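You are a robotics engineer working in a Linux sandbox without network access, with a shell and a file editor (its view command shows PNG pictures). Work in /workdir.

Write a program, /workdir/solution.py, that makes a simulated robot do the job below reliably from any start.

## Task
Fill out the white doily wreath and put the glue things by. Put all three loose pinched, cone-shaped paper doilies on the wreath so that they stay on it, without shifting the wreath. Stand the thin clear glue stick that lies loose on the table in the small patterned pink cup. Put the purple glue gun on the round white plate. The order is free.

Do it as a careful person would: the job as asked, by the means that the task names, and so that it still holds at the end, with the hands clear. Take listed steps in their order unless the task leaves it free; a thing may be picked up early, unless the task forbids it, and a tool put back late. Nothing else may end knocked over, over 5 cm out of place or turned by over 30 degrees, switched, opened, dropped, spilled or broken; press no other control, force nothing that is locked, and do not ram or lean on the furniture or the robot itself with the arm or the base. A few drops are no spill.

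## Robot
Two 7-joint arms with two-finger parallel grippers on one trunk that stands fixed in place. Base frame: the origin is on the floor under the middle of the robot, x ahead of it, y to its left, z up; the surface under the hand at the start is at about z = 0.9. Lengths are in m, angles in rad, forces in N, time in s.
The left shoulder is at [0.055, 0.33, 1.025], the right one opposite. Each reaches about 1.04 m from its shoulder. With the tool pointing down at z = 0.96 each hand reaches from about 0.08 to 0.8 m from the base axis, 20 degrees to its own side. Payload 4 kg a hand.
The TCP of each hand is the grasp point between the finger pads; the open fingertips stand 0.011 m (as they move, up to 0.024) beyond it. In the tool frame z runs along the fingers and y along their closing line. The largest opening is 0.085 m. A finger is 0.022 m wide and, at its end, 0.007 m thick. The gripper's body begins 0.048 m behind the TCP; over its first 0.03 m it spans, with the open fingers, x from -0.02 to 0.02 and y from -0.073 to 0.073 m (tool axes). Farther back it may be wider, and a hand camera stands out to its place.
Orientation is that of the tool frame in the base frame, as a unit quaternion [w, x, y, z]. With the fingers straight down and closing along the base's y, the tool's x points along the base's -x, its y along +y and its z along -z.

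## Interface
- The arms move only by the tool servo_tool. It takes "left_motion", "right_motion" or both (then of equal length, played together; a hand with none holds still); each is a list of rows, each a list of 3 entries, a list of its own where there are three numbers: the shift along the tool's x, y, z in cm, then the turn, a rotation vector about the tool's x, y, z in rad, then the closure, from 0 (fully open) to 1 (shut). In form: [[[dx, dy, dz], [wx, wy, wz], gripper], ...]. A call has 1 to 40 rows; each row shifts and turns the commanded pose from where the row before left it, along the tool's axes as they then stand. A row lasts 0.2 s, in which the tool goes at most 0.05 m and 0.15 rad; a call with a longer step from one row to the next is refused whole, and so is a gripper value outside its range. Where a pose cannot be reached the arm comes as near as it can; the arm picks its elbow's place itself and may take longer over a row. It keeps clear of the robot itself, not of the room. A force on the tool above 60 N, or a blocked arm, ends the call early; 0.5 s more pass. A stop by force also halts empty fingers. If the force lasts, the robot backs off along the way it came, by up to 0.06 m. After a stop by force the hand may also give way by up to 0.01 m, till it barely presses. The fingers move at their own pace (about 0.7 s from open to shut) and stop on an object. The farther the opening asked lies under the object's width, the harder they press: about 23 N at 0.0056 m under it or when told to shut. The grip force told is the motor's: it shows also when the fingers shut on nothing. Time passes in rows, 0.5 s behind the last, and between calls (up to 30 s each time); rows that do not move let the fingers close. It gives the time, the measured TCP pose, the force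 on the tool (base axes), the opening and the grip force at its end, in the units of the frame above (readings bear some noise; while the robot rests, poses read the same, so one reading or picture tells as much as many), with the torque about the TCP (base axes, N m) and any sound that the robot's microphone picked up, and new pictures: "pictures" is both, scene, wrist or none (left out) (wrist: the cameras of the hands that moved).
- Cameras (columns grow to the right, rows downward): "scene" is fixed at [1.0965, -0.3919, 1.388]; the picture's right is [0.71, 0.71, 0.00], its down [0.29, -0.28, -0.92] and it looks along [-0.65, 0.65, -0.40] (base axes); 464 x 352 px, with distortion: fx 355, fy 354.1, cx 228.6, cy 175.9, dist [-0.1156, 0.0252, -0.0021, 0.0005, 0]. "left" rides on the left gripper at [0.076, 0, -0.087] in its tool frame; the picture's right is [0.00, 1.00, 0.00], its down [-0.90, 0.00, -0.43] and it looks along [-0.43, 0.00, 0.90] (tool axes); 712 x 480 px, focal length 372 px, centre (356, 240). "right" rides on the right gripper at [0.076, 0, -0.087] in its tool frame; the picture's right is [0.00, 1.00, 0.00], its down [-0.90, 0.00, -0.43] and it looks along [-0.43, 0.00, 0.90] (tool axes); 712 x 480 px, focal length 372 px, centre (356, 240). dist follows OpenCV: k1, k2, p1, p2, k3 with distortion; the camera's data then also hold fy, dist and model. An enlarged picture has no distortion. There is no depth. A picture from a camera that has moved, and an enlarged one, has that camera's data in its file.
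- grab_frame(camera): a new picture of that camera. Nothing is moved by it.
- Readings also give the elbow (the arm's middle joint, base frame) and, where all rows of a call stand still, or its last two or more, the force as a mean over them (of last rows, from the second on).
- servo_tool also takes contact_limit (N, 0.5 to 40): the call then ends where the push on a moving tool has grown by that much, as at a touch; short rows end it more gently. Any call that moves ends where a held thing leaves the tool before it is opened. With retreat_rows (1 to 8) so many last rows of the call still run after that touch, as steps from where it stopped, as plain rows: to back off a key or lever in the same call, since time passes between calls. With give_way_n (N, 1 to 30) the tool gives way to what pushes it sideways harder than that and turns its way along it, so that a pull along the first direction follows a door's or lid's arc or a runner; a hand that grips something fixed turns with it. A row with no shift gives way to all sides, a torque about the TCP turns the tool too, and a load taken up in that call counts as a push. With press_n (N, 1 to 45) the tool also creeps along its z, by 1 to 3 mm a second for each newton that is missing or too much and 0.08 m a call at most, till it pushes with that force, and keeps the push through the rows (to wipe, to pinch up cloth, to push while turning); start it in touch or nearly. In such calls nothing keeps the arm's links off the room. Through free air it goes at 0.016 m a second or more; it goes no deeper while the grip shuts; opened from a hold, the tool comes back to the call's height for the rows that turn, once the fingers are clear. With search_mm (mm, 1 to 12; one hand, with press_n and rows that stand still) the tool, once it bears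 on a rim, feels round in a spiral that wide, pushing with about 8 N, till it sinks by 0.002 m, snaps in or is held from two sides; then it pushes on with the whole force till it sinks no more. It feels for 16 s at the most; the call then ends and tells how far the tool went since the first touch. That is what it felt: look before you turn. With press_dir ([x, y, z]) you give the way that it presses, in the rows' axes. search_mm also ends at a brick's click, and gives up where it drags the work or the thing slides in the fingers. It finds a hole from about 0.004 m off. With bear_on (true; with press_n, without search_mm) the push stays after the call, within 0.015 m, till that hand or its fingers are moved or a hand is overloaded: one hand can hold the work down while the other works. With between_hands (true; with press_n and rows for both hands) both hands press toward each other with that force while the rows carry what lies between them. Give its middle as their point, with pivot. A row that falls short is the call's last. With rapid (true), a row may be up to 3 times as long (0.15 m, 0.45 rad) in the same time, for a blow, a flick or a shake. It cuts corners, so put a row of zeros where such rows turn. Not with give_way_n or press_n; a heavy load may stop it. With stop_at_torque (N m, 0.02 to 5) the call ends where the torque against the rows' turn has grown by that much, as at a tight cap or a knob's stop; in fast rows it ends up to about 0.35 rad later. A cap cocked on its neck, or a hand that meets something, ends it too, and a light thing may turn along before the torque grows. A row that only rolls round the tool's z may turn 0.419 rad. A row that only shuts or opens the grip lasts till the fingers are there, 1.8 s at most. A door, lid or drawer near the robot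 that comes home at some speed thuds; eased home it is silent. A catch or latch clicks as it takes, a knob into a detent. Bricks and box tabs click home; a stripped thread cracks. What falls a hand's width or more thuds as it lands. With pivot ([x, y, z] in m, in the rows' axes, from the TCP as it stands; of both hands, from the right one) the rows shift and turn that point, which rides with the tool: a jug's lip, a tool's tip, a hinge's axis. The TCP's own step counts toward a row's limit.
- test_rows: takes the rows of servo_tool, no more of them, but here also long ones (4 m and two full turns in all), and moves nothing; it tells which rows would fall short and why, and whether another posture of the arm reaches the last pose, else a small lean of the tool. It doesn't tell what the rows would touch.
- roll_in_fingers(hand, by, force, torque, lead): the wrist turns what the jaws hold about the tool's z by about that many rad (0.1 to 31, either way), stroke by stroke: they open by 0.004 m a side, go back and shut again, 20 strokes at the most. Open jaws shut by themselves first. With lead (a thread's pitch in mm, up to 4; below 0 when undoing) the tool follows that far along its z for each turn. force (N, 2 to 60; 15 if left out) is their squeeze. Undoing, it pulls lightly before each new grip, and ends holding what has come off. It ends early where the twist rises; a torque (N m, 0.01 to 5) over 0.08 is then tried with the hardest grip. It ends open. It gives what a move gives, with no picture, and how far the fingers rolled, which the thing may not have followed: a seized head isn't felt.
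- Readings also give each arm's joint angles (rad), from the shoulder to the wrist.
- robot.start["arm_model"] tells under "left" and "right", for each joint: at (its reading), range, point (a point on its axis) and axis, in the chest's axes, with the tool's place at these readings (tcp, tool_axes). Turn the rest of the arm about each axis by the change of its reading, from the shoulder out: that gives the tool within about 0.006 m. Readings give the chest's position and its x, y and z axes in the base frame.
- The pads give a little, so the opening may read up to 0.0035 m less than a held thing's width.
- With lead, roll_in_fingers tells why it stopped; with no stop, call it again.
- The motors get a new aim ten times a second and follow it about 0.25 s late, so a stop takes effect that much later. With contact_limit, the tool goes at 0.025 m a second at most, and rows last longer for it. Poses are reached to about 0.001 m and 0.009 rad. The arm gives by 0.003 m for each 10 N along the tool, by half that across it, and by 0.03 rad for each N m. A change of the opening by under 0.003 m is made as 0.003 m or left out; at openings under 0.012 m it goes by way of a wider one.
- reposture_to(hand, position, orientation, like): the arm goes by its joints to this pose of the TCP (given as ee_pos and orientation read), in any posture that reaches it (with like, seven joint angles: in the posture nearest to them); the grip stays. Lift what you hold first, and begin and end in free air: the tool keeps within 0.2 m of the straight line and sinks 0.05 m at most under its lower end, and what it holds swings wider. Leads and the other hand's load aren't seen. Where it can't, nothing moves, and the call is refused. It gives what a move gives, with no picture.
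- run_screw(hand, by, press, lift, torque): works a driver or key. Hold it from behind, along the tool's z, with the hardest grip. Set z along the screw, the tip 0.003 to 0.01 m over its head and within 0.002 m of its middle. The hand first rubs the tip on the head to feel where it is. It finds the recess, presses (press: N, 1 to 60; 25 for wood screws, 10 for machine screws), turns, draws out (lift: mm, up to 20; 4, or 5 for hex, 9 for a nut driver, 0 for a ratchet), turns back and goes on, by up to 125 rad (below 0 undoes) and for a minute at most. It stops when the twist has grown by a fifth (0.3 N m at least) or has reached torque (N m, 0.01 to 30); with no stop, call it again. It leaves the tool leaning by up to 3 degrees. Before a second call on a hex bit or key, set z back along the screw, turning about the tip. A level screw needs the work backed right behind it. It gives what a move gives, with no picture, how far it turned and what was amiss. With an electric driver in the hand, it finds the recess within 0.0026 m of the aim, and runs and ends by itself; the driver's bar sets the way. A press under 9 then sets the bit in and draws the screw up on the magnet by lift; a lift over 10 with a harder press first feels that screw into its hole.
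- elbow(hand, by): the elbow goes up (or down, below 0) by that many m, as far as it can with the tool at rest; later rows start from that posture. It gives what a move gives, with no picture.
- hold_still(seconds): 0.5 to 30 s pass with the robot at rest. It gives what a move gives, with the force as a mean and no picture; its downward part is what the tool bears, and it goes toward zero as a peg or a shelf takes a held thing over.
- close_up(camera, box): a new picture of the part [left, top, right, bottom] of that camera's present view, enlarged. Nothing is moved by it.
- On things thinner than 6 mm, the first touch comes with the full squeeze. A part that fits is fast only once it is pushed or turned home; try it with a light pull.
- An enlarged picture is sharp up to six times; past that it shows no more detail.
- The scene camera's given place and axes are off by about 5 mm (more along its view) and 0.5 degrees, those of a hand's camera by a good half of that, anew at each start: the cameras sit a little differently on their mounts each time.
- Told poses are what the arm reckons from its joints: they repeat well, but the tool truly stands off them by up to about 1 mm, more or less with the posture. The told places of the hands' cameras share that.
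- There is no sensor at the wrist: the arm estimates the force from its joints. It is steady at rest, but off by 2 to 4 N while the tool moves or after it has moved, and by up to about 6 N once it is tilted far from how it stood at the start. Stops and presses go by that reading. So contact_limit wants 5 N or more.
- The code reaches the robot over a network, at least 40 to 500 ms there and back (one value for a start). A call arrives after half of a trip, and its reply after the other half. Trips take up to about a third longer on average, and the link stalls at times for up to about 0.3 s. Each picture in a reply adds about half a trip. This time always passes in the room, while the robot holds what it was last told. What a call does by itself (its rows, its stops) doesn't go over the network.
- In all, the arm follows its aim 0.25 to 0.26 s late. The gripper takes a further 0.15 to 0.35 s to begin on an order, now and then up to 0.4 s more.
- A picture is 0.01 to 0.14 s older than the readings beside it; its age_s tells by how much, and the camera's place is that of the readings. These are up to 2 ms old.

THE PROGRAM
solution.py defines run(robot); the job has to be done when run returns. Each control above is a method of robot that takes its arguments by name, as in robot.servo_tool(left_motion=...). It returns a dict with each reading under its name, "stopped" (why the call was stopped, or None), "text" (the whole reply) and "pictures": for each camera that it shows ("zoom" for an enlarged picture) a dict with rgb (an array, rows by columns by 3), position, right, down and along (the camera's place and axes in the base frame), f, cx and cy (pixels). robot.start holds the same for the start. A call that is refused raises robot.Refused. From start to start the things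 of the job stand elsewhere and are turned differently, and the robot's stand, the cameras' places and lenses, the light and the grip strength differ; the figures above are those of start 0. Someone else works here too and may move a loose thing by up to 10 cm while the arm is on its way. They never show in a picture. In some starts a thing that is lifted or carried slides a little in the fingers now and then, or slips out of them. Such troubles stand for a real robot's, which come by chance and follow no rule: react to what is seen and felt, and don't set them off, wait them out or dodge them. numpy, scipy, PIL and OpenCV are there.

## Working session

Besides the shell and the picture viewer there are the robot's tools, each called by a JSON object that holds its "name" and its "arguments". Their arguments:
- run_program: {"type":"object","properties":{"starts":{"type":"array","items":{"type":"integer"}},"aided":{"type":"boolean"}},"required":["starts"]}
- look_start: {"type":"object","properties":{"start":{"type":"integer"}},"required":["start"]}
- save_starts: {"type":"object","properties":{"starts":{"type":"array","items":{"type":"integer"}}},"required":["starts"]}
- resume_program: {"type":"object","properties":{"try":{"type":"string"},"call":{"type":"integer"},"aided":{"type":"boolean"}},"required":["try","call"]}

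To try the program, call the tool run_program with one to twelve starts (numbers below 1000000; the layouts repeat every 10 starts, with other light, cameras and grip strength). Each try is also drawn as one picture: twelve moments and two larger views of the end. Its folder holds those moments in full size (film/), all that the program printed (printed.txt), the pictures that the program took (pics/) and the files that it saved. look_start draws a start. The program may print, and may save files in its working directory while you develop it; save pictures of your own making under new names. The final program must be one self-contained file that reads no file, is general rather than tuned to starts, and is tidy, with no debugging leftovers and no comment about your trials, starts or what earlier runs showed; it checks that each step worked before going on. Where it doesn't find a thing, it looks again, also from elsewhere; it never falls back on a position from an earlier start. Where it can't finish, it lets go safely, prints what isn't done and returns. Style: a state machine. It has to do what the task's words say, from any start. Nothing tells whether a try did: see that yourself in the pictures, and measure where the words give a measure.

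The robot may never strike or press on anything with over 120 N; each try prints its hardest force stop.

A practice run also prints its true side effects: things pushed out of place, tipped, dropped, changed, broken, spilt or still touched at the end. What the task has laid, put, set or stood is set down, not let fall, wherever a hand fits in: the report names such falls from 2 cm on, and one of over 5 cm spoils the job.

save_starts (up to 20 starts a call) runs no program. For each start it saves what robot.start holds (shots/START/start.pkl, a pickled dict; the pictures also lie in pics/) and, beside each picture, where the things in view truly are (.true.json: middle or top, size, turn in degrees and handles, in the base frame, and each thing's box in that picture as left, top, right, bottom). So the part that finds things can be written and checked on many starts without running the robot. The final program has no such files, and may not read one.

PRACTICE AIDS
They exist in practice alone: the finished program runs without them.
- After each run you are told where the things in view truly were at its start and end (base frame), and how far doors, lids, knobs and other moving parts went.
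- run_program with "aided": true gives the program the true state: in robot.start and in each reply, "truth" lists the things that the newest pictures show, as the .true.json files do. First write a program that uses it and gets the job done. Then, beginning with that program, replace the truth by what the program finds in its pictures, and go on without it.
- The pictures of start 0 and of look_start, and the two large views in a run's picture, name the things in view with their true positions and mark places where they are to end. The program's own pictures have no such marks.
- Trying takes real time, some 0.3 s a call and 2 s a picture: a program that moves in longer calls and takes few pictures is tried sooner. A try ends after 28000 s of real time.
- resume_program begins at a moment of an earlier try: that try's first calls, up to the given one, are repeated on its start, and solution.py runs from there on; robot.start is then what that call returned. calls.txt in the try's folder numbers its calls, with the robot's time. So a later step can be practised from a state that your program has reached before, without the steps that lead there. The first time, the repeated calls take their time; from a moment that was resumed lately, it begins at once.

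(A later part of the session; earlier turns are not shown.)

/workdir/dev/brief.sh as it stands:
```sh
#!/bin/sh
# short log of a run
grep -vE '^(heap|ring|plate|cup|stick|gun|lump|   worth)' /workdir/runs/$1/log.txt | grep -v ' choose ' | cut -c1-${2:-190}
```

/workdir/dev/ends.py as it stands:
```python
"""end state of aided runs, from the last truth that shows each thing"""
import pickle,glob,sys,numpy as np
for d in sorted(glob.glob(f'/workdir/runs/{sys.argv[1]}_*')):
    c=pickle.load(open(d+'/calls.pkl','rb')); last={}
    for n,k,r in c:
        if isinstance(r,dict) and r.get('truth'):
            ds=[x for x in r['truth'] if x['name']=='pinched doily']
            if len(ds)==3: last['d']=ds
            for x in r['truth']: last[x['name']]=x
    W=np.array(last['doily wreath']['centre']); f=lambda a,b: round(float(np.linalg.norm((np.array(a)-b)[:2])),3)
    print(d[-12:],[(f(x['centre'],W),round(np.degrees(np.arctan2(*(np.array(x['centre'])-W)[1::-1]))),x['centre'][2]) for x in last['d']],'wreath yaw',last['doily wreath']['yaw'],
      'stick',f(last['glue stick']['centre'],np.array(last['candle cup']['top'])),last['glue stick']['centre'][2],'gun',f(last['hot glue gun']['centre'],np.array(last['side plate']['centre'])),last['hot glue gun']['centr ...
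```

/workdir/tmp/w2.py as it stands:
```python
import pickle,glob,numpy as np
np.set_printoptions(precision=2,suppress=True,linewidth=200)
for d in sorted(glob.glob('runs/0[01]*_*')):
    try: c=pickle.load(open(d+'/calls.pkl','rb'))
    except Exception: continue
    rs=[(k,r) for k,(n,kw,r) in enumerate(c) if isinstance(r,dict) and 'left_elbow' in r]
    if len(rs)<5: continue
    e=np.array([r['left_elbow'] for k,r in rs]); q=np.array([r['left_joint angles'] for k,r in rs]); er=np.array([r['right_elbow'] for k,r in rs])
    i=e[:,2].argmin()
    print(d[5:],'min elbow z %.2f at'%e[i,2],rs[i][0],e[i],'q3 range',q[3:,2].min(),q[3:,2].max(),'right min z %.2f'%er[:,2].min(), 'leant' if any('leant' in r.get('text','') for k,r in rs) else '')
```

{"name": "run_program", "arguments": {"starts": [14,8,13,15,17,18,19,20,21,22], "aided": true}}

```text
start 14: the program ran to its end; ended at 365 s after 135 calls; force stops 0; side effects: none; picture: runs/013_start14/film.png
truly, at the start (base frame, m): pinched doily middle [0.583, 0.098, 0.919], its own corners [[0.555, 0.074, 0.962], [0.558, 0.142, 0.921], [0.569, 0.152, 0.906], [0.548, 0.072, 0.954]], 33% lying open; doily wreath middle [0.593, 0.391, 0.958], turned 0.0 degrees; pinched doily middle [0.55, -0.005, 0.922], its own corners [[0.516, 0.044, 0.932], [0.534, -0.05, 0.942], [0.534, -0.058, 0.929], [0.52, 0.041, 0.942]], 24% lying open; pinched doily middle [0.708, 0.098, 0.917], its own corners [[0.737, 0.071, 0.951], [0.667, 0.065, 0.906], [0.656, 0.076, 0.913], [0.749, 0.07, 0.942]], 32% lying open; glue stick middle [0.194, 0.176, 0.903], turned 100.0 degrees; candle cup top [0.21, 0.056, 0.904], turned 131.0 degrees; hot glue gun middle [0.228, 0.378, 0.92], turned -40.0 degrees; side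 plate middle [0.38, 0.11, 0.91], turned 0.0 degrees; small cup middle [0.21, 0.056, 0.935], turned 131.0 degrees; bare foam ring middle [0.3, -0.19, 0.913], turned 0.0 degrees
truly, at the end (base frame, m): pinched doily middle [0.579, 0.52, 1.004], its own corners [[0.569, 0.468, 1.026], [0.54, 0.544, 1.024], [0.544, 0.564, 1.016], [0.561, 0.469, 1.017]], 38% lying open; doily wreath middle [0.593, 0.391, 0.958], turned 0.0 degrees; pinched doily middle [0.451, 0.432, 0.993], its own corners [[0.465, 0.443, 1.051], [0.406, 0.407, 0.985], [0.4, 0.417, 0.975], [0.467, 0.431, 1.05]], 28% lying open; pinched doily middle [0.472, 0.251, 1.0], its own corners [[0.466, 0.212, 1.033], [0.42, 0.268, 0.992], [0.422, 0.275, 1.0], [0.48, 0.201, 1.026]], 35% lying open; glue stick middle [0.21, 0.053, 0.955], turned 42.0 degrees; candle cup top [0.21, 0.056, 0.904], turned 131.0 degrees; hot glue gun middle [0.385, 0.106, 0.926], turned -40.0 degrees; side plate middle [0.38, 0.11, 0.91], turned 0.0 degrees; spare ribbon middle [0.355, -0.38, 0.9], its own corners [[0.534, -0.404, 0.9], [0.535, -0.366, 0.9], [0.176, -0.356, 0.9], [0.175, -0.394, 0.9]], 100% lying open; glue drip tile middle [0.335, -0.48, 0.903], turned 0.0 degrees; glue stick in the gun middle [0.383, 0.109, 0.975], slid to 0.0 (shut 0.0, open 0.036); jar of pearl beads middle [0.41, -0.6, 0.935], turned 0.0 degrees; wooden craft stick middle [0.49, -0.45, 0.901], turned -2.0 degrees; wooden craft stick middle [0.49, -0.477, 0.901], turned 0.0 degrees; coral ribbon spool middle [0.205, -0.485, 0.913], turned 30.0 degrees; wooden craft stick middle [0.49, -0.504, 0.901], turned 2.0 degrees
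truly, parts that move: glue stick in the gun slides from 0 (shut) to 36 (open) mm: 0 at the start, 0 to 0 on the way, 0 at the end; glue gun trigger slides from 0 (shut) to 8 (open) mm: -0 at the start, -0 to -0 on the way, -0 at the end
All done.
t 364.6 cpu 49

start 8: the program ran to its end; ended at 409 s after 161 calls; force stops 0; side effects: none; picture: runs/013_start8/film.png
truly, at the start (base frame, m): pinched doily middle [0.633, 0.048, 0.919], its own corners [[0.605, 0.024, 0.962], [0.608, 0.092, 0.921], [0.619, 0.102, 0.906], [0.598, 0.022, 0.954]], 33% lying open; doily wreath middle [0.643, 0.341, 0.958], turned 0.0 degrees; pinched doily middle [0.6, -0.055, 0.922], its own corners [[0.566, -0.006, 0.932], [0.584, -0.1, 0.942], [0.584, -0.108, 0.929], [0.57, -0.009, 0.942]], 24% lying open; pinched doily middle [0.758, 0.048, 0.917], its own corners [[0.787, 0.021, 0.951], [0.717, 0.015, 0.906], [0.706, 0.026, 0.913], [0.799, 0.02, 0.942]], 32% lying open; glue stick middle [0.244, 0.126, 0.903], turned 100.0 degrees; candle cup top [0.258, 0.009, 0.904], turned 60.0 degrees; hot glue gun middle [0.278, 0.328, 0.92], turned -40.0 degrees; side plate middle [0.43, 0.06, 0.91], turned 0.0 degrees; glue stick in the gun middle [0.275, 0.33, 0.969], slid to 0.0 (shut 0.0, open 0.036); glue gun trigger middle [0.273, 0.332, 0.925], slid to -0.0 (shut 0.0, open 0.008); small cup middle [0.258, 0.009, 0.935], turned 60.0 degrees; bare foam ring middle [0.35, -0.24, 0.913], turned 0.0 degrees
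truly, at the end (base frame, m): pinched doily middle [0.655, 0.476, 1.002], its own corners [[0.661, 0.419, 1.008], [0.619, 0.484, 1.036], [0.616, 0.507, 1.032], [0.649, 0.422, 1.004]], 39% lying open; doily wreath middle [0.643, 0.341, 0.958], turned 0.0 degrees; pinched doily middle [0.528, 0.419, 1.01], its own corners [[0.504, 0.468, 1.036], [0.516, 0.372, 1.029], [0.511, 0.366, 1.015], [0.512, 0.463, 1.044]], 28% lying open; pinched doily middle [0.518, 0.253, 1.001], its own corners [[0.541, 0.21, 1.021], [0.465, 0.246, 1.011], [0.466, 0.255, 1.02], [0.548, 0.206, 1.007]], 34% lying open; glue stick middle [0.256, 0.004, 0.955], turned -143.0 degrees; candle cup top [0.258, 0.009, 0.904], turned 60.0 degrees; hot glue gun middle [0.429, 0.062, 0.926], turned -40.0 degrees; side plate middle [0.43, 0.06, 0.91], turned 0.0 degrees; spare ribbon middle [0.405, -0.43, 0.9], its own corners [[0.584, -0.454, 0.9], [0.585, -0.416, 0.9], [0.226, -0.406, 0.9], [0.225, -0.444, 0.9]], 100% lying open; glue stick in the gun middle [0.426, 0.064, 0.975], slid to 0.0 (shut 0.0, open 0.036); glue drip tile middle [0.385, -0.53, 0.903], turned 0.0 degrees; coral ribbon spool middle [0.255, -0.535, 0.913], turned 30.0 degrees; bare foam ring middle [0.35, -0.24, 0.913], turned 0.0 degrees; glue gun trigger middle [0.424, 0.066, 0.931], slid to -0.0 (shut 0.0, open 0.008); wooden craft stick middle [0.54, -0.5, 0.901], turned -2.0 degrees; wooden craft stick middle [0.54, -0.527, 0.901], turned 0.0 degrees
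truly, parts that move: glue stick in the gun slides from 0 (shut) to 36 (open) mm: 0 at the start, 0 to 0 on the way, 0 at the end; glue gun trigger slides from 0 (shut) to 8 (open) mm: -0 at the start, -0 to -0 on the way, -0 at the end
All done.
t 408.7 cpu 65

start 13: the program ran to its end; ended at 535 s after 197 calls; force stops 0; side effects: none; picture: runs/013_start13/film.png
truly, at the start (base frame, m): pinched doily middle [0.633, 0.098, 0.919], its own corners [[0.605, 0.074, 0.962], [0.608, 0.142, 0.921], [0.619, 0.152, 0.906], [0.598, 0.072, 0.954]], 33% lying open; doily wreath middle [0.643, 0.391, 0.958], turned 0.0 degrees; pinched doily middle [0.6, -0.005, 0.922], its own corners [[0.566, 0.044, 0.932], [0.584, -0.05, 0.942], [0.584, -0.058, 0.929], [0.57, 0.041, 0.942]], 24% lying open; pinched doily middle [0.758, 0.098, 0.917], its own corners [[0.787, 0.071, 0.951], [0.717, 0.065, 0.906], [0.706, 0.076, 0.913], [0.799, 0.07, 0.942]], 32% lying open; glue stick middle [0.244, 0.176, 0.903], turned 100.0 degrees; candle cup top [0.248, 0.084, 0.904], turned -173.0 degrees; hot glue gun middle [0.278, 0.378, 0.92], turned -40.0 degrees; side plate middle [0.43, 0.11, 0.91], turned 0.0 degrees; glue stick in the gun middle [0.275, 0.38, 0.969], slid to 0.0 (shut 0.0, open 0.036); bare foam ring middle [0.35, -0.19, 0.913], turned 0.0 degrees; small cup middle [0.248, 0.084, 0.935], turned -173.0 degrees; spare ribbon middle [0.405, -0.38, 0.9], its own corners [[0.584, -0.404, 0.9], [0.585, -0.366, 0.9], [0.226, -0.356, 0.9], [0.225, -0.394, 0.9]], 100% lying open
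truly, at the end (base frame, m): pinched doily middle [0.646, 0.523, 1.002], its own corners [[0.638, 0.472, 1.026], [0.608, 0.548, 1.025], [0.611, 0.568, 1.016], [0.629, 0.473, 1.018]], 40% lying open; doily wreath middle [0.643, 0.391, 0.958], turned 0.0 degrees; pinched doily middle [0.527, 0.471, 1.01], its own corners [[0.507, 0.523, 1.034], [0.512, 0.426, 1.032], [0.506, 0.419, 1.018], [0.514, 0.518, 1.042]], 27% lying open; pinched doily middle [0.523, 0.286, 0.997], its own corners [[0.545, 0.241, 1.016], [0.473, 0.286, 1.014], [0.474, 0.303, 1.022], [0.541, 0.235, 1.004]], 36% lying open; glue stick middle [0.25, 0.084, 0.955], turned -106.0 degrees; candle cup top [0.248, 0.084, 0.904], turned -173.0 degrees; hot glue gun middle [0.435, 0.116, 0.926], turned -47.0 degrees; side plate middle [0.43, 0.11, 0.91], turned 0.0 degrees; glue stick in the gun middle [0.432, 0.118, 0.975], slid to 0.0 (shut 0.0, open 0.036); glue drip tile middle [0.385, -0.48, 0.903], turned 0.0 degrees; spare ribbon middle [0.405, -0.38, 0.9], its own corners [[0.584, -0.404, 0.9], [0.585, -0.366, 0.9], [0.226, -0.356, 0.9], [0.225, -0.394, 0.9]], 100% lying open; coral ribbon spool middle [0.255, -0.485, 0.913], turned 30.0 degrees; jar of pearl beads middle [0.46, -0.6, 0.935], turned 0.0 degrees; turquoise ribbon spool middle [0.255, -0.6, 0.921], turned 30.0 degrees; wooden craft stick middle [0.54, -0.45, 0.901], turned -2.0 degrees; wooden craft stick middle [0.54, -0.477, 0.901], turned 0.0 degrees
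truly, parts that move: glue stick in the gun slides from 0 (shut) to 36 (open) mm: 0 at the start, 0 to 0 on the way, 0 at the end; glue gun trigger slides from 0 (shut) to 8 (open) mm: -0 at the start, -0 to -0 on the way, -0 at the end
lift_stick: it slipped out of the fingers
turn_stick: a thing is no longer where it was seen
All done.
t 534.7 cpu 70

start 15: the program ran to its end; ended at 460 s after 173 calls; force stops 0; side effects: none; picture: runs/013_start15/film.png
truly, at the start (base frame, m): pinched doily middle [0.683, 0.148, 0.919], its own corners [[0.655, 0.124, 0.962], [0.658, 0.192, 0.921], [0.669, 0.202, 0.906], [0.648, 0.122, 0.954]], 33% lying open; doily wreath middle [0.693, 0.441, 0.958], turned 0.0 degrees; pinched doily middle [0.65, 0.045, 0.922], its own corners [[0.616, 0.094, 0.932], [0.634, 0.0, 0.942], [0.634, -0.008, 0.929], [0.62, 0.091, 0.942]], 24% lying open; pinched doily middle [0.808, 0.148, 0.917], its own corners [[0.837, 0.121, 0.951], [0.767, 0.115, 0.906], [0.756, 0.126, 0.913], [0.849, 0.12, 0.942]], 32% lying open; glue stick middle [0.294, 0.226, 0.903], turned 100.0 degrees; candle cup top [0.312, 0.089, 0.904], turned -159.0 degrees; hot glue gun middle [0.328, 0.428, 0.92], turned -40.0 degrees; side plate middle [0.48, 0.16, 0.91], turned 0.0 degrees; glue stick in the gun middle [0.325, 0.43, 0.969], slid to 0.0 (shut 0.0, open 0.036); small cup middle [0.312, 0.089, 0.935], turned -159.0 degrees; bare foam ring middle [0.4, -0.14, 0.913], turned 0.0 degrees
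truly, at the end (base frame, m): pinched doily middle [0.588, 0.337, 0.999], its own corners [[0.634, 0.34, 1.033], [0.572, 0.292, 1.014], [0.552, 0.292, 1.0], [0.637, 0.329, 1.024]], 36% lying open; doily wreath middle [0.693, 0.441, 0.958], turned 0.0 degrees; pinched doily middle [0.668, 0.581, 1.011], its own corners [[0.718, 0.615, 1.025], [0.626, 0.586, 1.041], [0.616, 0.588, 1.029], [0.716, 0.606, 1.034]], 26% lying open; pinched doily middle [0.577, 0.515, 1.012], its own corners [[0.609, 0.539, 1.044], [0.605, 0.471, 0.997], [0.593, 0.461, 1.003], [0.611, 0.55, 1.037]], 29% lying open; glue stick middle [0.312, 0.084, 0.955], turned -97.0 degrees; candle cup top [0.312, 0.089, 0.904], turned -159.0 degrees; hot glue gun middle [0.482, 0.16, 0.926], turned -40.0 degrees; side plate middle [0.48, 0.16, 0.91], turned 0.0 degrees; glue stick in the gun middle [0.48, 0.163, 0.975], slid to 0.0 (shut 0.0, open 0.036); coral ribbon spool middle [0.305, -0.435, 0.913], turned 30.0 degrees; glue drip tile middle [0.435, -0.43, 0.903], turned 0.0 degrees; turquoise ribbon spool middle [0.305, -0.55, 0.921], turned 30.0 degrees; spare ribbon middle [0.455, -0.33, 0.9], its own corners [[0.634, -0.354, 0.9], [0.635, -0.316, 0.9], [0.276, -0.306, 0.9], [0.275, -0.344, 0.9]], 100% lying open; jar of pearl beads middle [0.51, -0.55, 0.935], turned 0.0 degrees; wooden craft stick middle [0.59, -0.427, 0.901], turned 0.0 degrees; wooden craft stick middle [0.59, -0.4, 0.901], turned -2.0 degrees
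truly, parts that move: glue stick in the gun slides from 0 (shut) to 36 (open) mm: 0 at the start, 0 to 0 on the way, 0 at the end; glue gun trigger slides from 0 (shut) to 8 (open) mm: -0 at the start, -0 to -0 on the way, -0 at the end
pick_doily: a thing is no longer where it was seen
All done.
t 460.1 cpu 68

start 17: the program ran to its end; ended at 454 s after 160 calls; force stops 0; side effects: none; picture: runs/013_start17/film.png
truly, at the start (base frame, m): pinched doily middle [0.633, 0.148, 0.919], its own corners [[0.605, 0.124, 0.962], [0.608, 0.192, 0.921], [0.619, 0.202, 0.906], [0.598, 0.122, 0.954]], 33% lying open; doily wreath middle [0.643, 0.441, 0.958], turned 0.0 degrees; pinched doily middle [0.6, 0.045, 0.922], its own corners [[0.566, 0.094, 0.932], [0.584, 0.0, 0.942], [0.584, -0.008, 0.929], [0.57, 0.091, 0.942]], 24% lying open; pinched doily middle [0.758, 0.148, 0.917], its own corners [[0.787, 0.121, 0.951], [0.717, 0.115, 0.906], [0.706, 0.126, 0.913], [0.799, 0.12, 0.942]], 32% lying open; glue stick middle [0.244, 0.226, 0.903], turned 100.0 degrees; candle cup top [0.213, 0.056, 0.904], turned -110.0 degrees; hot glue gun middle [0.278, 0.428, 0.92], turned -40.0 degrees; side plate middle [0.43, 0.16, 0.91], turned 0.0 degrees; glue stick in the gun middle [0.275, 0.43, 0.969], slid to 0.0 (shut 0.0, open 0.036); small cup middle [0.213, 0.056, 0.935], turned -110.0 degrees; bare foam ring middle [0.35, -0.14, 0.913], turned 0.0 degrees
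truly, at the end (base frame, m): pinched doily middle [0.654, 0.575, 1.002], its own corners [[0.658, 0.518, 1.01], [0.617, 0.585, 1.035], [0.615, 0.608, 1.031], [0.647, 0.521, 1.006]], 38% lying open; doily wreath middle [0.643, 0.441, 0.958], turned 0.0 degrees; pinched doily middle [0.532, 0.522, 1.01], its own corners [[0.505, 0.568, 1.038], [0.518, 0.474, 1.024], [0.514, 0.469, 1.01], [0.512, 0.563, 1.046]], 27% lying open; pinched doily middle [0.559, 0.343, 1.007], its own corners [[0.536, 0.302, 1.029], [0.519, 0.376, 0.995], [0.525, 0.389, 1.005], [0.538, 0.294, 1.019]], 28% lying open; glue stick middle [0.216, 0.055, 0.955], turned 69.0 degrees; candle cup top [0.213, 0.056, 0.904], turned -110.0 degrees; hot glue gun middle [0.432, 0.161, 0.926], turned -40.0 degrees; side plate middle [0.43, 0.16, 0.91], turned 0.0 degrees; glue stick in the gun middle [0.429, 0.163, 0.975], slid to 0.0 (shut 0.0, open 0.036); glue drip tile middle [0.385, -0.43, 0.903], turned 0.0 degrees; coral ribbon spool middle [0.255, -0.435, 0.913], turned 30.0 degrees; jar of pearl beads middle [0.46, -0.55, 0.935], turned 0.0 degrees; spare ribbon middle [0.405, -0.33, 0.9], its own corners [[0.584, -0.354, 0.9], [0.585, -0.316, 0.9], [0.226, -0.306, 0.9], [0.225, -0.344, 0.9]], 100% lying open; turquoise ribbon spool middle [0.255, -0.55, 0.921], turned 30.0 degrees; wooden craft stick middle [0.54, -0.427, 0.901], turned 0.0 degrees; wooden craft stick middle [0.54, -0.4, 0.901], turned -2.0 degrees
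truly, parts that move: glue stick in the gun slides from 0 (shut) to 36 (open) mm: 0 at the start, 0 to 0 on the way, 0 at the end; glue gun trigger slides from 0 (shut) to 8 (open) mm: -0 at the start, -0 to -0 on the way, -0 at the end
turn_stick: a thing is no longer where it was seen
All done.
t 453.9 cpu 58

start 18: the program ran to its end; ended at 444 s after 158 calls; force stops 0; side effects: none; picture: runs/013_start18/film.png
truly, at the start (base frame, m): pinched doily middle [0.633, 0.048, 0.919], its own corners [[0.605, 0.024, 0.962], [0.608, 0.092, 0.921], [0.619, 0.102, 0.906], [0.598, 0.022, 0.954]], 33% lying open; doily wreath middle [0.643, 0.341, 0.958], turned 0.0 degrees; pinched doily middle [0.6, -0.055, 0.922], its own corners [[0.566, -0.006, 0.932], [0.584, -0.1, 0.942], [0.584, -0.108, 0.929], [0.57, -0.009, 0.942]], 24% lying open; pinched doily middle [0.758, 0.048, 0.917], its own corners [[0.787, 0.021, 0.951], [0.717, 0.015, 0.906], [0.706, 0.026, 0.913], [0.799, 0.02, 0.942]], 32% lying open; glue stick middle [0.244, 0.126, 0.903], turned 100.0 degrees; candle cup top [0.258, 0.009, 0.904], turned 60.0 degrees; hot glue gun middle [0.278, 0.328, 0.92], turned -40.0 degrees; side plate middle [0.43, 0.06, 0.91], turned 0.0 degrees; glue stick in the gun middle [0.275, 0.33, 0.969], slid to 0.0 (shut 0.0, open 0.036); small cup middle [0.258, 0.009, 0.935], turned 60.0 degrees; bare foam ring middle [0.35, -0.24, 0.913], turned 0.0 degrees
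truly, at the end (base frame, m): pinched doily middle [0.515, 0.255, 1.002], its own corners [[0.489, 0.207, 0.994], [0.492, 0.265, 1.046], [0.503, 0.281, 1.051], [0.482, 0.213, 0.991]], 34% lying open; doily wreath middle [0.643, 0.341, 0.958], turned 0.0 degrees; pinched doily middle [0.656, 0.49, 1.008], its own corners [[0.643, 0.54, 1.04], [0.633, 0.446, 1.023], [0.627, 0.443, 1.01], [0.65, 0.533, 1.047]], 28% lying open; pinched doily middle [0.56, 0.433, 1.01], its own corners [[0.598, 0.45, 1.043], [0.576, 0.383, 0.997], [0.562, 0.376, 1.003], [0.602, 0.458, 1.035]], 29% lying open; glue stick middle [0.258, 0.008, 0.955], turned -128.0 degrees; candle cup top [0.258, 0.009, 0.904], turned 60.0 degrees; hot glue gun middle [0.433, 0.059, 0.926], turned -39.0 degrees; side plate middle [0.43, 0.06, 0.91], turned 0.0 degrees; spare ribbon middle [0.405, -0.43, 0.9], its own corners [[0.584, -0.454, 0.9], [0.585, -0.416, 0.9], [0.226, -0.406, 0.9], [0.225, -0.444, 0.9]], 100% lying open; glue stick in the gun middle [0.431, 0.061, 0.975], slid to 0.0 (shut 0.0, open 0.036); glue drip tile middle [0.385, -0.53, 0.903], turned 0.0 degrees; coral ribbon spool middle [0.255, -0.535, 0.913], turned 30.0 degrees; bare foam ring middle [0.35, -0.24, 0.913], turned 0.0 degrees; glue gun trigger middle [0.428, 0.063, 0.931], slid to -0.0 (shut 0.0, open 0.008); wooden craft stick middle [0.54, -0.5, 0.901], turned -2.0 degrees; wooden craft stick middle [0.54, -0.527, 0.901], turned 0.0 degrees
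truly, parts that move: glue stick in the gun slides from 0 (shut) to 36 (open) mm: 0 at the start, 0 to 0 on the way, 0 at the end; glue gun trigger slides from 0 (shut) to 8 (open) mm: -0 at the start, -0 to -0 on the way, -0 at the end
pick_doily: a thing is no longer where it was seen
All done.
t 444.1 cpu 61

start 19: the program ran to its end; ended at 425 s after 152 calls; force stops 0; side effects: none; picture: runs/013_start19/film.png
truly, at the start (base frame, m): pinched doily middle [0.683, 0.148, 0.919], its own corners [[0.655, 0.124, 0.962], [0.658, 0.192, 0.921], [0.669, 0.202, 0.906], [0.648, 0.122, 0.954]], 33% lying open; doily wreath middle [0.693, 0.441, 0.958], turned 0.0 degrees; pinched doily middle [0.65, 0.045, 0.922], its own corners [[0.616, 0.094, 0.932], [0.634, 0.0, 0.942], [0.634, -0.008, 0.929], [0.62, 0.091, 0.942]], 24% lying open; pinched doily middle [0.808, 0.148, 0.917], its own corners [[0.837, 0.121, 0.951], [0.767, 0.115, 0.906], [0.756, 0.126, 0.913], [0.849, 0.12, 0.942]], 32% lying open; glue stick middle [0.294, 0.226, 0.903], turned 100.0 degrees; candle cup top [0.286, 0.136, 0.904], turned 2.0 degrees; hot glue gun middle [0.328, 0.428, 0.92], turned -40.0 degrees; side plate middle [0.48, 0.16, 0.91], turned 0.0 degrees; glue stick in the gun middle [0.325, 0.43, 0.969], slid to 0.0 (shut 0.0, open 0.036); small cup middle [0.286, 0.136, 0.935], turned 2.0 degrees; bare foam ring middle [0.4, -0.14, 0.913], turned 0.0 degrees
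truly, at the end (base frame, m): pinched doily middle [0.571, 0.529, 1.005], its own corners [[0.526, 0.498, 1.021], [0.569, 0.565, 1.041], [0.587, 0.576, 1.035], [0.521, 0.508, 1.016]], 39% lying open; doily wreath middle [0.693, 0.441, 0.958], turned 0.0 degrees; pinched doily middle [0.68, 0.58, 1.01], its own corners [[0.673, 0.628, 1.046], [0.649, 0.54, 1.019], [0.643, 0.539, 1.004], [0.678, 0.619, 1.053]], 28% lying open; pinched doily middle [0.582, 0.332, 0.997], its own corners [[0.613, 0.309, 1.033], [0.539, 0.301, 0.995], [0.528, 0.314, 0.999], [0.622, 0.305, 1.023]], 34% lying open; glue stick middle [0.295, 0.127, 0.955], turned -48.0 degrees; candle cup top [0.286, 0.136, 0.904], turned 1.0 degrees; hot glue gun middle [0.483, 0.16, 0.926], turned -41.0 degrees; side plate middle [0.482, 0.161, 0.91], turned 2.0 degrees; glue stick in the gun middle [0.481, 0.162, 0.975], slid to 0.0 (shut 0.0, open 0.036); coral ribbon spool middle [0.305, -0.435, 0.913], turned 30.0 degrees; glue drip tile middle [0.435, -0.43, 0.903], turned 0.0 degrees; turquoise ribbon spool middle [0.305, -0.55, 0.921], turned 30.0 degrees; spare ribbon middle [0.455, -0.33, 0.9], its own corners [[0.634, -0.354, 0.9], [0.635, -0.316, 0.9], [0.276, -0.306, 0.9], [0.275, -0.344, 0.9]], 100% lying open; jar of pearl beads middle [0.51, -0.55, 0.935], turned 0.0 degrees; wooden craft stick middle [0.59, -0.427, 0.901], turned 0.0 degrees; wooden craft stick middle [0.59, -0.4, 0.901], turned -2.0 degrees
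truly, parts that move: glue stick in the gun slides from 0 (shut) to 36 (open) mm: 0 at the start, 0 to 0 on the way, 0 at the end; glue gun trigger slides from 0 (shut) to 8 (open) mm: -0 at the start, -0 to -0 on the way, -0 at the end
turn_stick: a thing is no longer where it was seen
All done.
t 425.0 cpu 56

start 20: the program ran to its end; ended at 368 s after 139 calls; force stops 0; side effects: none; picture: runs/013_start20/film.png
truly, at the start (base frame, m): pinched doily middle [0.583, 0.048, 0.919], its own corners [[0.555, 0.024, 0.962], [0.558, 0.092, 0.921], [0.569, 0.102, 0.906], [0.548, 0.022, 0.954]], 33% lying open; doily wreath middle [0.593, 0.341, 0.958], turned 0.0 degrees; pinched doily middle [0.55, -0.055, 0.922], its own corners [[0.516, -0.006, 0.932], [0.534, -0.1, 0.942], [0.534, -0.108, 0.929], [0.52, -0.009, 0.942]], 24% lying open; pinched doily middle [0.708, 0.048, 0.917], its own corners [[0.737, 0.021, 0.951], [0.667, 0.015, 0.906], [0.656, 0.026, 0.913], [0.749, 0.02, 0.942]], 32% lying open; glue stick middle [0.194, 0.126, 0.903], turned 100.0 degrees; candle cup top [0.162, 0.011, 0.904], turned 5.0 degrees; hot glue gun middle [0.228, 0.328, 0.92], turned -40.0 degrees; side plate middle [0.38, 0.06, 0.91], turned 0.0 degrees; small cup middle [0.162, 0.011, 0.935], turned 5.0 degrees; bare foam ring middle [0.3, -0.24, 0.913], turned 0.0 degrees
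truly, at the end (base frame, m): pinched doily middle [0.484, 0.437, 1.009], its own corners [[0.456, 0.394, 1.034], [0.465, 0.475, 1.036], [0.476, 0.491, 1.027], [0.447, 0.399, 1.027]], 40% lying open; doily wreath middle [0.593, 0.341, 0.958], turned 0.0 degrees; pinched doily middle [0.605, 0.488, 1.007], its own corners [[0.601, 0.542, 1.034], [0.573, 0.451, 1.024], [0.567, 0.447, 1.01], [0.605, 0.535, 1.042]], 26% lying open; pinched doily middle [0.468, 0.217, 0.998], its own corners [[0.494, 0.183, 1.028], [0.417, 0.201, 1.002], [0.412, 0.216, 1.009], [0.501, 0.177, 1.018]], 35% lying open; glue stick middle [0.16, 0.009, 0.955], turned 68.0 degrees; candle cup top [0.162, 0.011, 0.904], turned 5.0 degrees; hot glue gun middle [0.379, 0.062, 0.926], turned -40.0 degrees; side plate middle [0.38, 0.06, 0.91], turned 0.0 degrees; spare ribbon middle [0.355, -0.43, 0.9], its own corners [[0.534, -0.454, 0.9], [0.535, -0.416, 0.9], [0.176, -0.406, 0.9], [0.175, -0.444, 0.9]], 100% lying open; glue drip tile middle [0.335, -0.53, 0.903], turned 0.0 degrees; glue stick in the gun middle [0.376, 0.064, 0.975], slid to 0.0 (shut 0.0, open 0.036); wooden craft stick middle [0.49, -0.5, 0.901], turned -2.0 degrees; wooden craft stick middle [0.49, -0.527, 0.901], turned 0.0 degrees; bare foam ring middle [0.3, -0.24, 0.913], turned 0.0 degrees; coral ribbon spool middle [0.205, -0.535, 0.913], turned 30.0 degrees; wooden craft stick middle [0.49, -0.554, 0.901], turned 2.0 degrees
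truly, parts that move: glue stick in the gun slides from 0 (shut) to 36 (open) mm: 0 at the start, 0 to 0 on the way, 0 at the end; glue gun trigger slides from 0 (shut) to 8 (open) mm: -0 at the start, -0 to -0 on the way, -0 at the end
All done.
t 368.0 cpu 48

start 21: the program ran to its end; ended at 352 s after 138 calls; force stops 0; side effects: none; picture: runs/013_start21/film.png
truly, at the start (base frame, m): pinched doily middle [0.583, 0.048, 0.919], its own corners [[0.555, 0.024, 0.962], [0.558, 0.092, 0.921], [0.569, 0.102, 0.906], [0.548, 0.022, 0.954]], 33% lying open; doily wreath middle [0.593, 0.341, 0.958], turned 0.0 degrees; pinched doily middle [0.55, -0.055, 0.922], its own corners [[0.516, -0.006, 0.932], [0.534, -0.1, 0.942], [0.534, -0.108, 0.929], [0.52, -0.009, 0.942]], 24% lying open; pinched doily middle [0.708, 0.048, 0.917], its own corners [[0.737, 0.021, 0.951], [0.667, 0.015, 0.906], [0.656, 0.026, 0.913], [0.749, 0.02, 0.942]], 32% lying open; glue stick middle [0.194, 0.126, 0.903], turned 100.0 degrees; candle cup top [0.166, -0.062, 0.904], turned -153.0 degrees; hot glue gun middle [0.228, 0.328, 0.92], turned -40.0 degrees; side plate middle [0.384, 0.01, 0.91], turned -178.0 degrees; glue stick in the gun middle [0.225, 0.33, 0.969], slid to 0.0 (shut 0.0, open 0.036); small cup middle [0.166, -0.062, 0.935], turned -153.0 degrees; bare foam ring middle [0.3, -0.24, 0.913], turned 0.0 degrees; glue gun trigger middle [0.223, 0.332, 0.925], slid to -0.0 (shut 0.0, open 0.008)
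truly, at the end (base frame, m): pinched doily middle [0.559, 0.479, 1.01], its own corners [[0.53, 0.449, 1.049], [0.551, 0.525, 1.029], [0.563, 0.536, 1.014], [0.52, 0.455, 1.042]], 37% lying open; doily wreath middle [0.593, 0.341, 0.958], turned 0.0 degrees; pinched doily middle [0.451, 0.382, 0.993], its own corners [[0.465, 0.393, 1.051], [0.406, 0.357, 0.984], [0.4, 0.368, 0.975], [0.467, 0.381, 1.05]], 28% lying open; pinched doily middle [0.481, 0.232, 0.998], its own corners [[0.496, 0.193, 1.029], [0.426, 0.229, 0.999], [0.426, 0.239, 1.007], [0.506, 0.185, 1.018]], 33% lying open; candle cup top [0.166, -0.062, 0.904], turned -153.0 degrees; hot glue gun middle [0.388, 0.017, 0.926], turned -47.0 degrees; side plate middle [0.384, 0.01, 0.91], turned -178.0 degrees; spare ribbon middle [0.355, -0.43, 0.9], its own corners [[0.534, -0.454, 0.9], [0.535, -0.416, 0.9], [0.176, -0.406, 0.9], [0.175, -0.444, 0.9]], 100% lying open; glue drip tile middle [0.335, -0.53, 0.903], turned 0.0 degrees; wooden craft stick middle [0.49, -0.5, 0.901], turned -2.0 degrees; bare foam ring middle [0.3, -0.24, 0.913], turned 0.0 degrees; wooden craft stick middle [0.49, -0.527, 0.901], turned 0.0 degrees; coral ribbon spool middle [0.205, -0.535, 0.913], turned 30.0 degrees; wooden craft stick middle [0.49, -0.554, 0.901], turned 2.0 degrees; jar of pearl beads middle [0.41, -0.65, 0.935], turned 0.0 degrees; glue gun trigger middle [0.384, 0.022, 0.931], slid to -0.0 (shut 0.0, open 0.008)
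truly, parts that move: glue stick in the gun slides from 0 (shut) to 36 (open) mm: 0 at the start, 0 to 0 on the way, 0 at the end; glue gun trigger slides from 0 (shut) to 8 (open) mm: -0 at the start, -0 to -0 on the way, -0 at the end
All done.
t 351.8 cpu 46

start 22: the program ran to its end; ended at 420 s after 155 calls; force stops 0; side effects: none; picture: runs/013_start22/film.png
truly, at the start (base frame, m): pinched doily middle [0.683, 0.098, 0.919], its own corners [[0.655, 0.074, 0.962], [0.658, 0.142, 0.921], [0.669, 0.152, 0.906], [0.648, 0.072, 0.954]], 33% lying open; doily wreath middle [0.693, 0.391, 0.958], turned 0.0 degrees; pinched doily middle [0.65, -0.005, 0.922], its own corners [[0.616, 0.044, 0.932], [0.634, -0.05, 0.942], [0.634, -0.058, 0.929], [0.62, 0.041, 0.942]], 24% lying open; pinched doily middle [0.808, 0.098, 0.917], its own corners [[0.837, 0.071, 0.951], [0.767, 0.065, 0.906], [0.756, 0.076, 0.913], [0.849, 0.07, 0.942]], 32% lying open; glue stick middle [0.294, 0.176, 0.903], turned 100.0 degrees; candle cup top [0.263, -0.004, 0.904], turned -66.0 degrees; hot glue gun middle [0.328, 0.378, 0.92], turned -40.0 degrees; side plate middle [0.48, 0.11, 0.91], turned 0.0 degrees; glue stick in the gun middle [0.325, 0.38, 0.969], slid to 0.0 (shut 0.0, open 0.036); small cup middle [0.263, -0.004, 0.935], turned -66.0 degrees; bare foam ring middle [0.4, -0.19, 0.913], turned 0.0 degrees
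truly, at the end (base frame, m): pinched doily middle [0.584, 0.487, 1.009], its own corners [[0.556, 0.444, 1.034], [0.565, 0.525, 1.036], [0.576, 0.541, 1.027], [0.547, 0.449, 1.027]], 40% lying open; doily wreath middle [0.693, 0.391, 0.958], turned 0.0 degrees; pinched doily middle [0.708, 0.544, 1.008], its own corners [[0.697, 0.597, 1.035], [0.68, 0.503, 1.023], [0.675, 0.499, 1.009], [0.701, 0.59, 1.043]], 27% lying open; pinched doily middle [0.577, 0.285, 0.998], its own corners [[0.607, 0.253, 1.027], [0.527, 0.265, 1.002], [0.52, 0.281, 1.009], [0.61, 0.246, 1.015]], 35% lying open; glue stick middle [0.266, -0.004, 0.955], turned -15.0 degrees; candle cup top [0.263, -0.004, 0.904], turned -66.0 degrees; hot glue gun middle [0.483, 0.109, 0.926], turned -40.0 degrees; side plate middle [0.48, 0.11, 0.91], turned 0.0 degrees; glue stick in the gun middle [0.48, 0.111, 0.975], slid to 0.0 (shut 0.0, open 0.036); coral ribbon spool middle [0.305, -0.485, 0.913], turned 30.0 degrees; glue drip tile middle [0.435, -0.48, 0.903], turned 0.0 degrees; spare ribbon middle [0.455, -0.38, 0.9], its own corners [[0.634, -0.404, 0.9], [0.635, -0.366, 0.9], [0.276, -0.356, 0.9], [0.275, -0.394, 0.9]], 100% lying open; turquoise ribbon spool middle [0.305, -0.6, 0.921], turned 30.0 degrees; jar of pearl beads middle [0.51, -0.6, 0.935], turned 0.0 degrees; bare foam ring middle [0.4, -0.19, 0.913], turned 0.0 degrees; wooden craft stick middle [0.59, -0.45, 0.901], turned -2.0 degrees
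truly, parts that move: glue stick in the gun slides from 0 (shut) to 36 (open) mm: 0 at the start, 0 to 0 on the way, 0 at the end; glue gun trigger slides from 0 (shut) to 8 (open) mm: -0 at the start, -0 to -0 on the way, -0 at the end
All done.
t 419.6 cpu 61
```

```bash
cd /workdir && python3 dev/ends.py 013; python3 tmp/w2.py | grep ^013; for s in 13 19; do sh dev/brief.sh 013_start$s 150 | grep -vE 'bar in|still 1.0' | head -32; done
```

```text
/013_start13 [(0.132, 89, 1.002), (0.141, 145, 1.01), (0.159, -139, 0.997)] wreath yaw 0.0 stick 0.002 0.955 gun 0.008 0.926
/013_start14 [(0.13, 96, 1.004), (0.148, 164, 0.993), (0.185, -131, 1.0)] wreath yaw 0.0 stick 0.003 0.955 gun 0.006 0.926
/013_start15 [(0.148, -135, 0.999), (0.142, 100, 1.011), (0.138, 147, 1.012)] wreath yaw 0.0 stick 0.005 0.955 gun 0.002 0.926
/013_start17 [(0.134, 85, 1.002), (0.137, 144, 1.01), (0.129, -131, 1.007)] wreath yaw 0.0 stick 0.003 0.955 gun 0.002 0.926
/013_start18 [(0.154, -146, 1.002), (0.15, 85, 1.008), (0.124, 132, 1.01)] wreath yaw 0.0 stick 0.001 0.955 gun 0.003 0.926
/013_start19 [(0.15, 144, 1.005), (0.14, 95, 1.01), (0.156, -136, 0.997)] wreath yaw 0.0 stick 0.013 0.955 gun 0.001 0.926
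/013_start20 [(0.145, 139, 1.009), (0.147, 85, 1.007), (0.176, -135, 0.998)] wreath yaw 0.0 stick 0.003 0.955 gun 0.002 0.926
/013_start21 [(0.142, 104, 1.01), (0.148, 164, 0.993), (0.156, -136, 0.998)] wreath yaw 0.0 stick 0.005 0.955 gun 0.008 0.926
/013_start22 [(0.145, 139, 1.009), (0.154, 84, 1.008), (0.157, -138, 0.998)] wreath yaw 0.0 stick 0.003 0.955 gun 0.003 0.926
s/013_start8 [(0.136, 85, 1.002), (0.139, 146, 1.01), (0.153, -145, 1.001)] wreath yaw 0.0 stick 0.005 0.955 gun 0.002 0.926
013_start13 min elbow z 1.31 at 152 [0.36 0.26 1.31] q3 range -1.339 0.478 right min z 1.40 
013_start14 min elbow z 1.32 at 93 [0.35 0.25 1.32] q3 range -1.325 0.792 right min z 1.40 
013_start15 min elbow z 1.26 at 127 [0.4  0.42 1.26] q3 range -0.848 0.997 right min z 1.41 
013_start17 min elbow z 1.33 at 114 [0.35 0.27 1.33] q3 range -1.333 0.384 right min z 1.39 
013_start18 min elbow z 1.27 at 68 [0.23 0.03 1.27] q3 range -2.288 2.538 right min z 1.42 
013_start19 min elbow z 1.29 at 115 [0.36 0.22 1.29] q3 range -0.99 0.642 right min z 1.36 
013_start20 min elbow z 1.29 at 95 [0.37 0.23 1.29] q3 range -1.733 0.735 right min z 1.38 
013_start21 min elbow z 1.30 at 93 [0.37 0.24 1.3 ] q3 range -1.693 0.492 right min z 1.43 
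013_start22 min elbow z 1.29 at 101 [0.38 0.24 1.29] q3 range -0.838 0.716 right min z 1.42 
013_start8 min elbow z 1.29 at 95 [0.37 0.22 1.29] q3 range -2.283 0.829 right min z 1.41 
[0] #0 survey [0.346 0.303 1.206] 0.0852
mount [ 0.002 -0.001 -0.003] [ 5.5 -0.1 -2.3 -0.1]
[30] #11 look_at_stick [0.222 0.177 1.236] 0.0852
[43] #17 turn_stick [0.196 0.186 1.096] 0.0852
   call 20 stopped: stopped in row 6 (left hand): the force on the tool changed by as much as was asked; the commanded pose now li
[68] #27 look_at_stick [0.305 0.261 0.965] 0.03
[90] #36 lift_stick [0.246 0.257 1.096] 0.0852
   call 39 stopped: stopped in row 7 (left hand): the force on the tool changed by as much as was asked; the commanded pose now li
   call 43 stopped: stopped in row 8 (left hand): the held thing left the tool; the commanded pose is now the measured one
lift_stick: it slipped out of the fingers
[110] #43 recover [0.304 0.187 1.018] 0.0
[123] #48 look_at_stick [0.234 0.198 1.236] 0.03
[136] #54 turn_stick [0.236 0.201 1.096] 0.0847
   still 0.0
turn_stick: a thing is no longer where it was seen
[144] #55 recover [0.292 0.195 0.964] 0.0295
[157] #59 look_at_stick [0.233 0.198 1.236] 0.0295
[169] #65 turn_stick [0.244 0.138 1.096] 0.0852
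   call 68 stopped: stopped in row 7 (left hand): the force on the tool changed by as much as was asked; the commanded pose now li
[194] #75 look_at_stick [0.308 0.233 0.965] 0.03
[208] #81 lift_stick [0.224 0.201 1.096] 0.0852
   call 84 stopped: stopped in row 7 (left hand): the force on the tool changed by as much as was asked; the commanded pose now li
[234] #89 stand_stick [0.26  0.101 1.163] 0.0067
held (np.float32(8.639071), array([-0.012,  0.   ,  0.025]), array([0.707, 0.   , 0.707])) 45.0
[263] #98 look_at_stick [0.284 0.146 1.122] 0.0221
[272] #101 look_at_doilies [0.207 0.1   1.117] 0.0852
   plan [0.638 0.099 0.9  ] [0.643 0.091 0.97 ] [ 0.483 -0.837  0.259] [ 0.129 -0.224 -0.966] 0.042 score -1.0 az 90 lift 0.097 turn 20 across 0.008
[293] #110 pick_doily [0.609 0.086 1.087] 0.0852
[307] #114 lay_doily [0.643 0.092 1.03 ] 0.0017
[322] #118 look_at_doilies [0.638 0.546 1.134] 0.0343
   on wreath 607 500 [-0.003  0.144  0.1  ] hole 0
   on wreath 31 16 [0.098 0.097 0.085] hole 0
[0] #0 survey [0.331 0.432 1.184] 0.0853
mount [-0.001 -0.001  0.002] [2.5 0.2 6.5 0.5]
[29] #11 look_at_stick [0.222 0.178 1.236] 0.0853
[42] #17 turn_stick [0.243 0.226 1.096] 0.0853
   still 0.0
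turn_stick: a thing is no longer where it was seen
[50] #18 recover [0.297 0.222 0.964] 0.03
[62] #22 look_at_stick [0.234 0.198 1.237] 0.03
[74] #28 turn_stick [0.318 0.161 1.096] 0.0848
   call 31 stopped: stopped in row 6 (left hand): the force on the tool changed by as much as was asked; the commanded pose now li
[98] #38 look_at_stick [0.359 0.276 0.967] 0.03
[112] #44 lift_stick [0.273 0.243 1.097] 0.0853
   call 47 stopped: stopped in row 7 (left hand): the force on the tool changed by as much as was asked; the commanded pose now li
[138] #52 stand_stick [0.297 0.154 1.164] 0.0067
held (np.float32(8.019965), array([-0.011, -0.   ,  0.024]), array([0.719, 0.   , 0.695])) 46.0
[168] #61 look_at_stick [0.314 0.201 1.123] 0.0219
[176] #64 look_at_doilies [0.24  0.146 1.116] 0.0848
   plan [0.69 0.15 0.9 ] [0.697 0.143 0.965] [ 0.5   -0.866  0.   ] [ 0.224  0.129 -0.966] 0.042 score -1.5 az 140 lift 0.101 turn 0 across 0.010
[196] #73 pick_doily [0.661 0.131 1.086] 0.0848
[210] #77 lay_doily [0.697 0.144 1.025] 0.0016
[224] #81 look_at_doilies [0.571 0.524 1.135] 0.0343
   on wreath 985 681 [-0.132  0.092  0.097] hole 0
   on wreath 16 10 [-0.106 -0.045  0.113] hole 0
   plan [0.655 0.05  0.9  ] [0.645 0.05  0.963] [-0.75  -0.433 -0.5  ] [ 0.433  0.25  -0.866] 0.042 score 1.0 az 100 lift 0.101 turn -20 across 0.005
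[243] #90 pick_doily [0.63  0.04  1.086] 0.0853
[258] #94 lay_doily [0.646 0.05  1.024] 0.0016
[273] #98 look_at_doilies [0.629 0.588 1.124] 0.0335
   on wreath 1271 620 [-0.133  0.093  0.094] hole 0
   on wreath 370 234 [-0.01   0.165  0.101] hole 0
   on wreath 4 2 [-0.108 -0.039  0.109] hole 0
   plan [0.811 0.153 0.9  ] [0.834 0.15  0.973] [0.592 0.775 0.224] [ 0.525 -0.158 -0.837] 0.042 score -3.1 az -140 lift 0.085 turn -40 across 0.000
[305] #113 pick_doily [0.755 0.137 1.076] 0.0853
```

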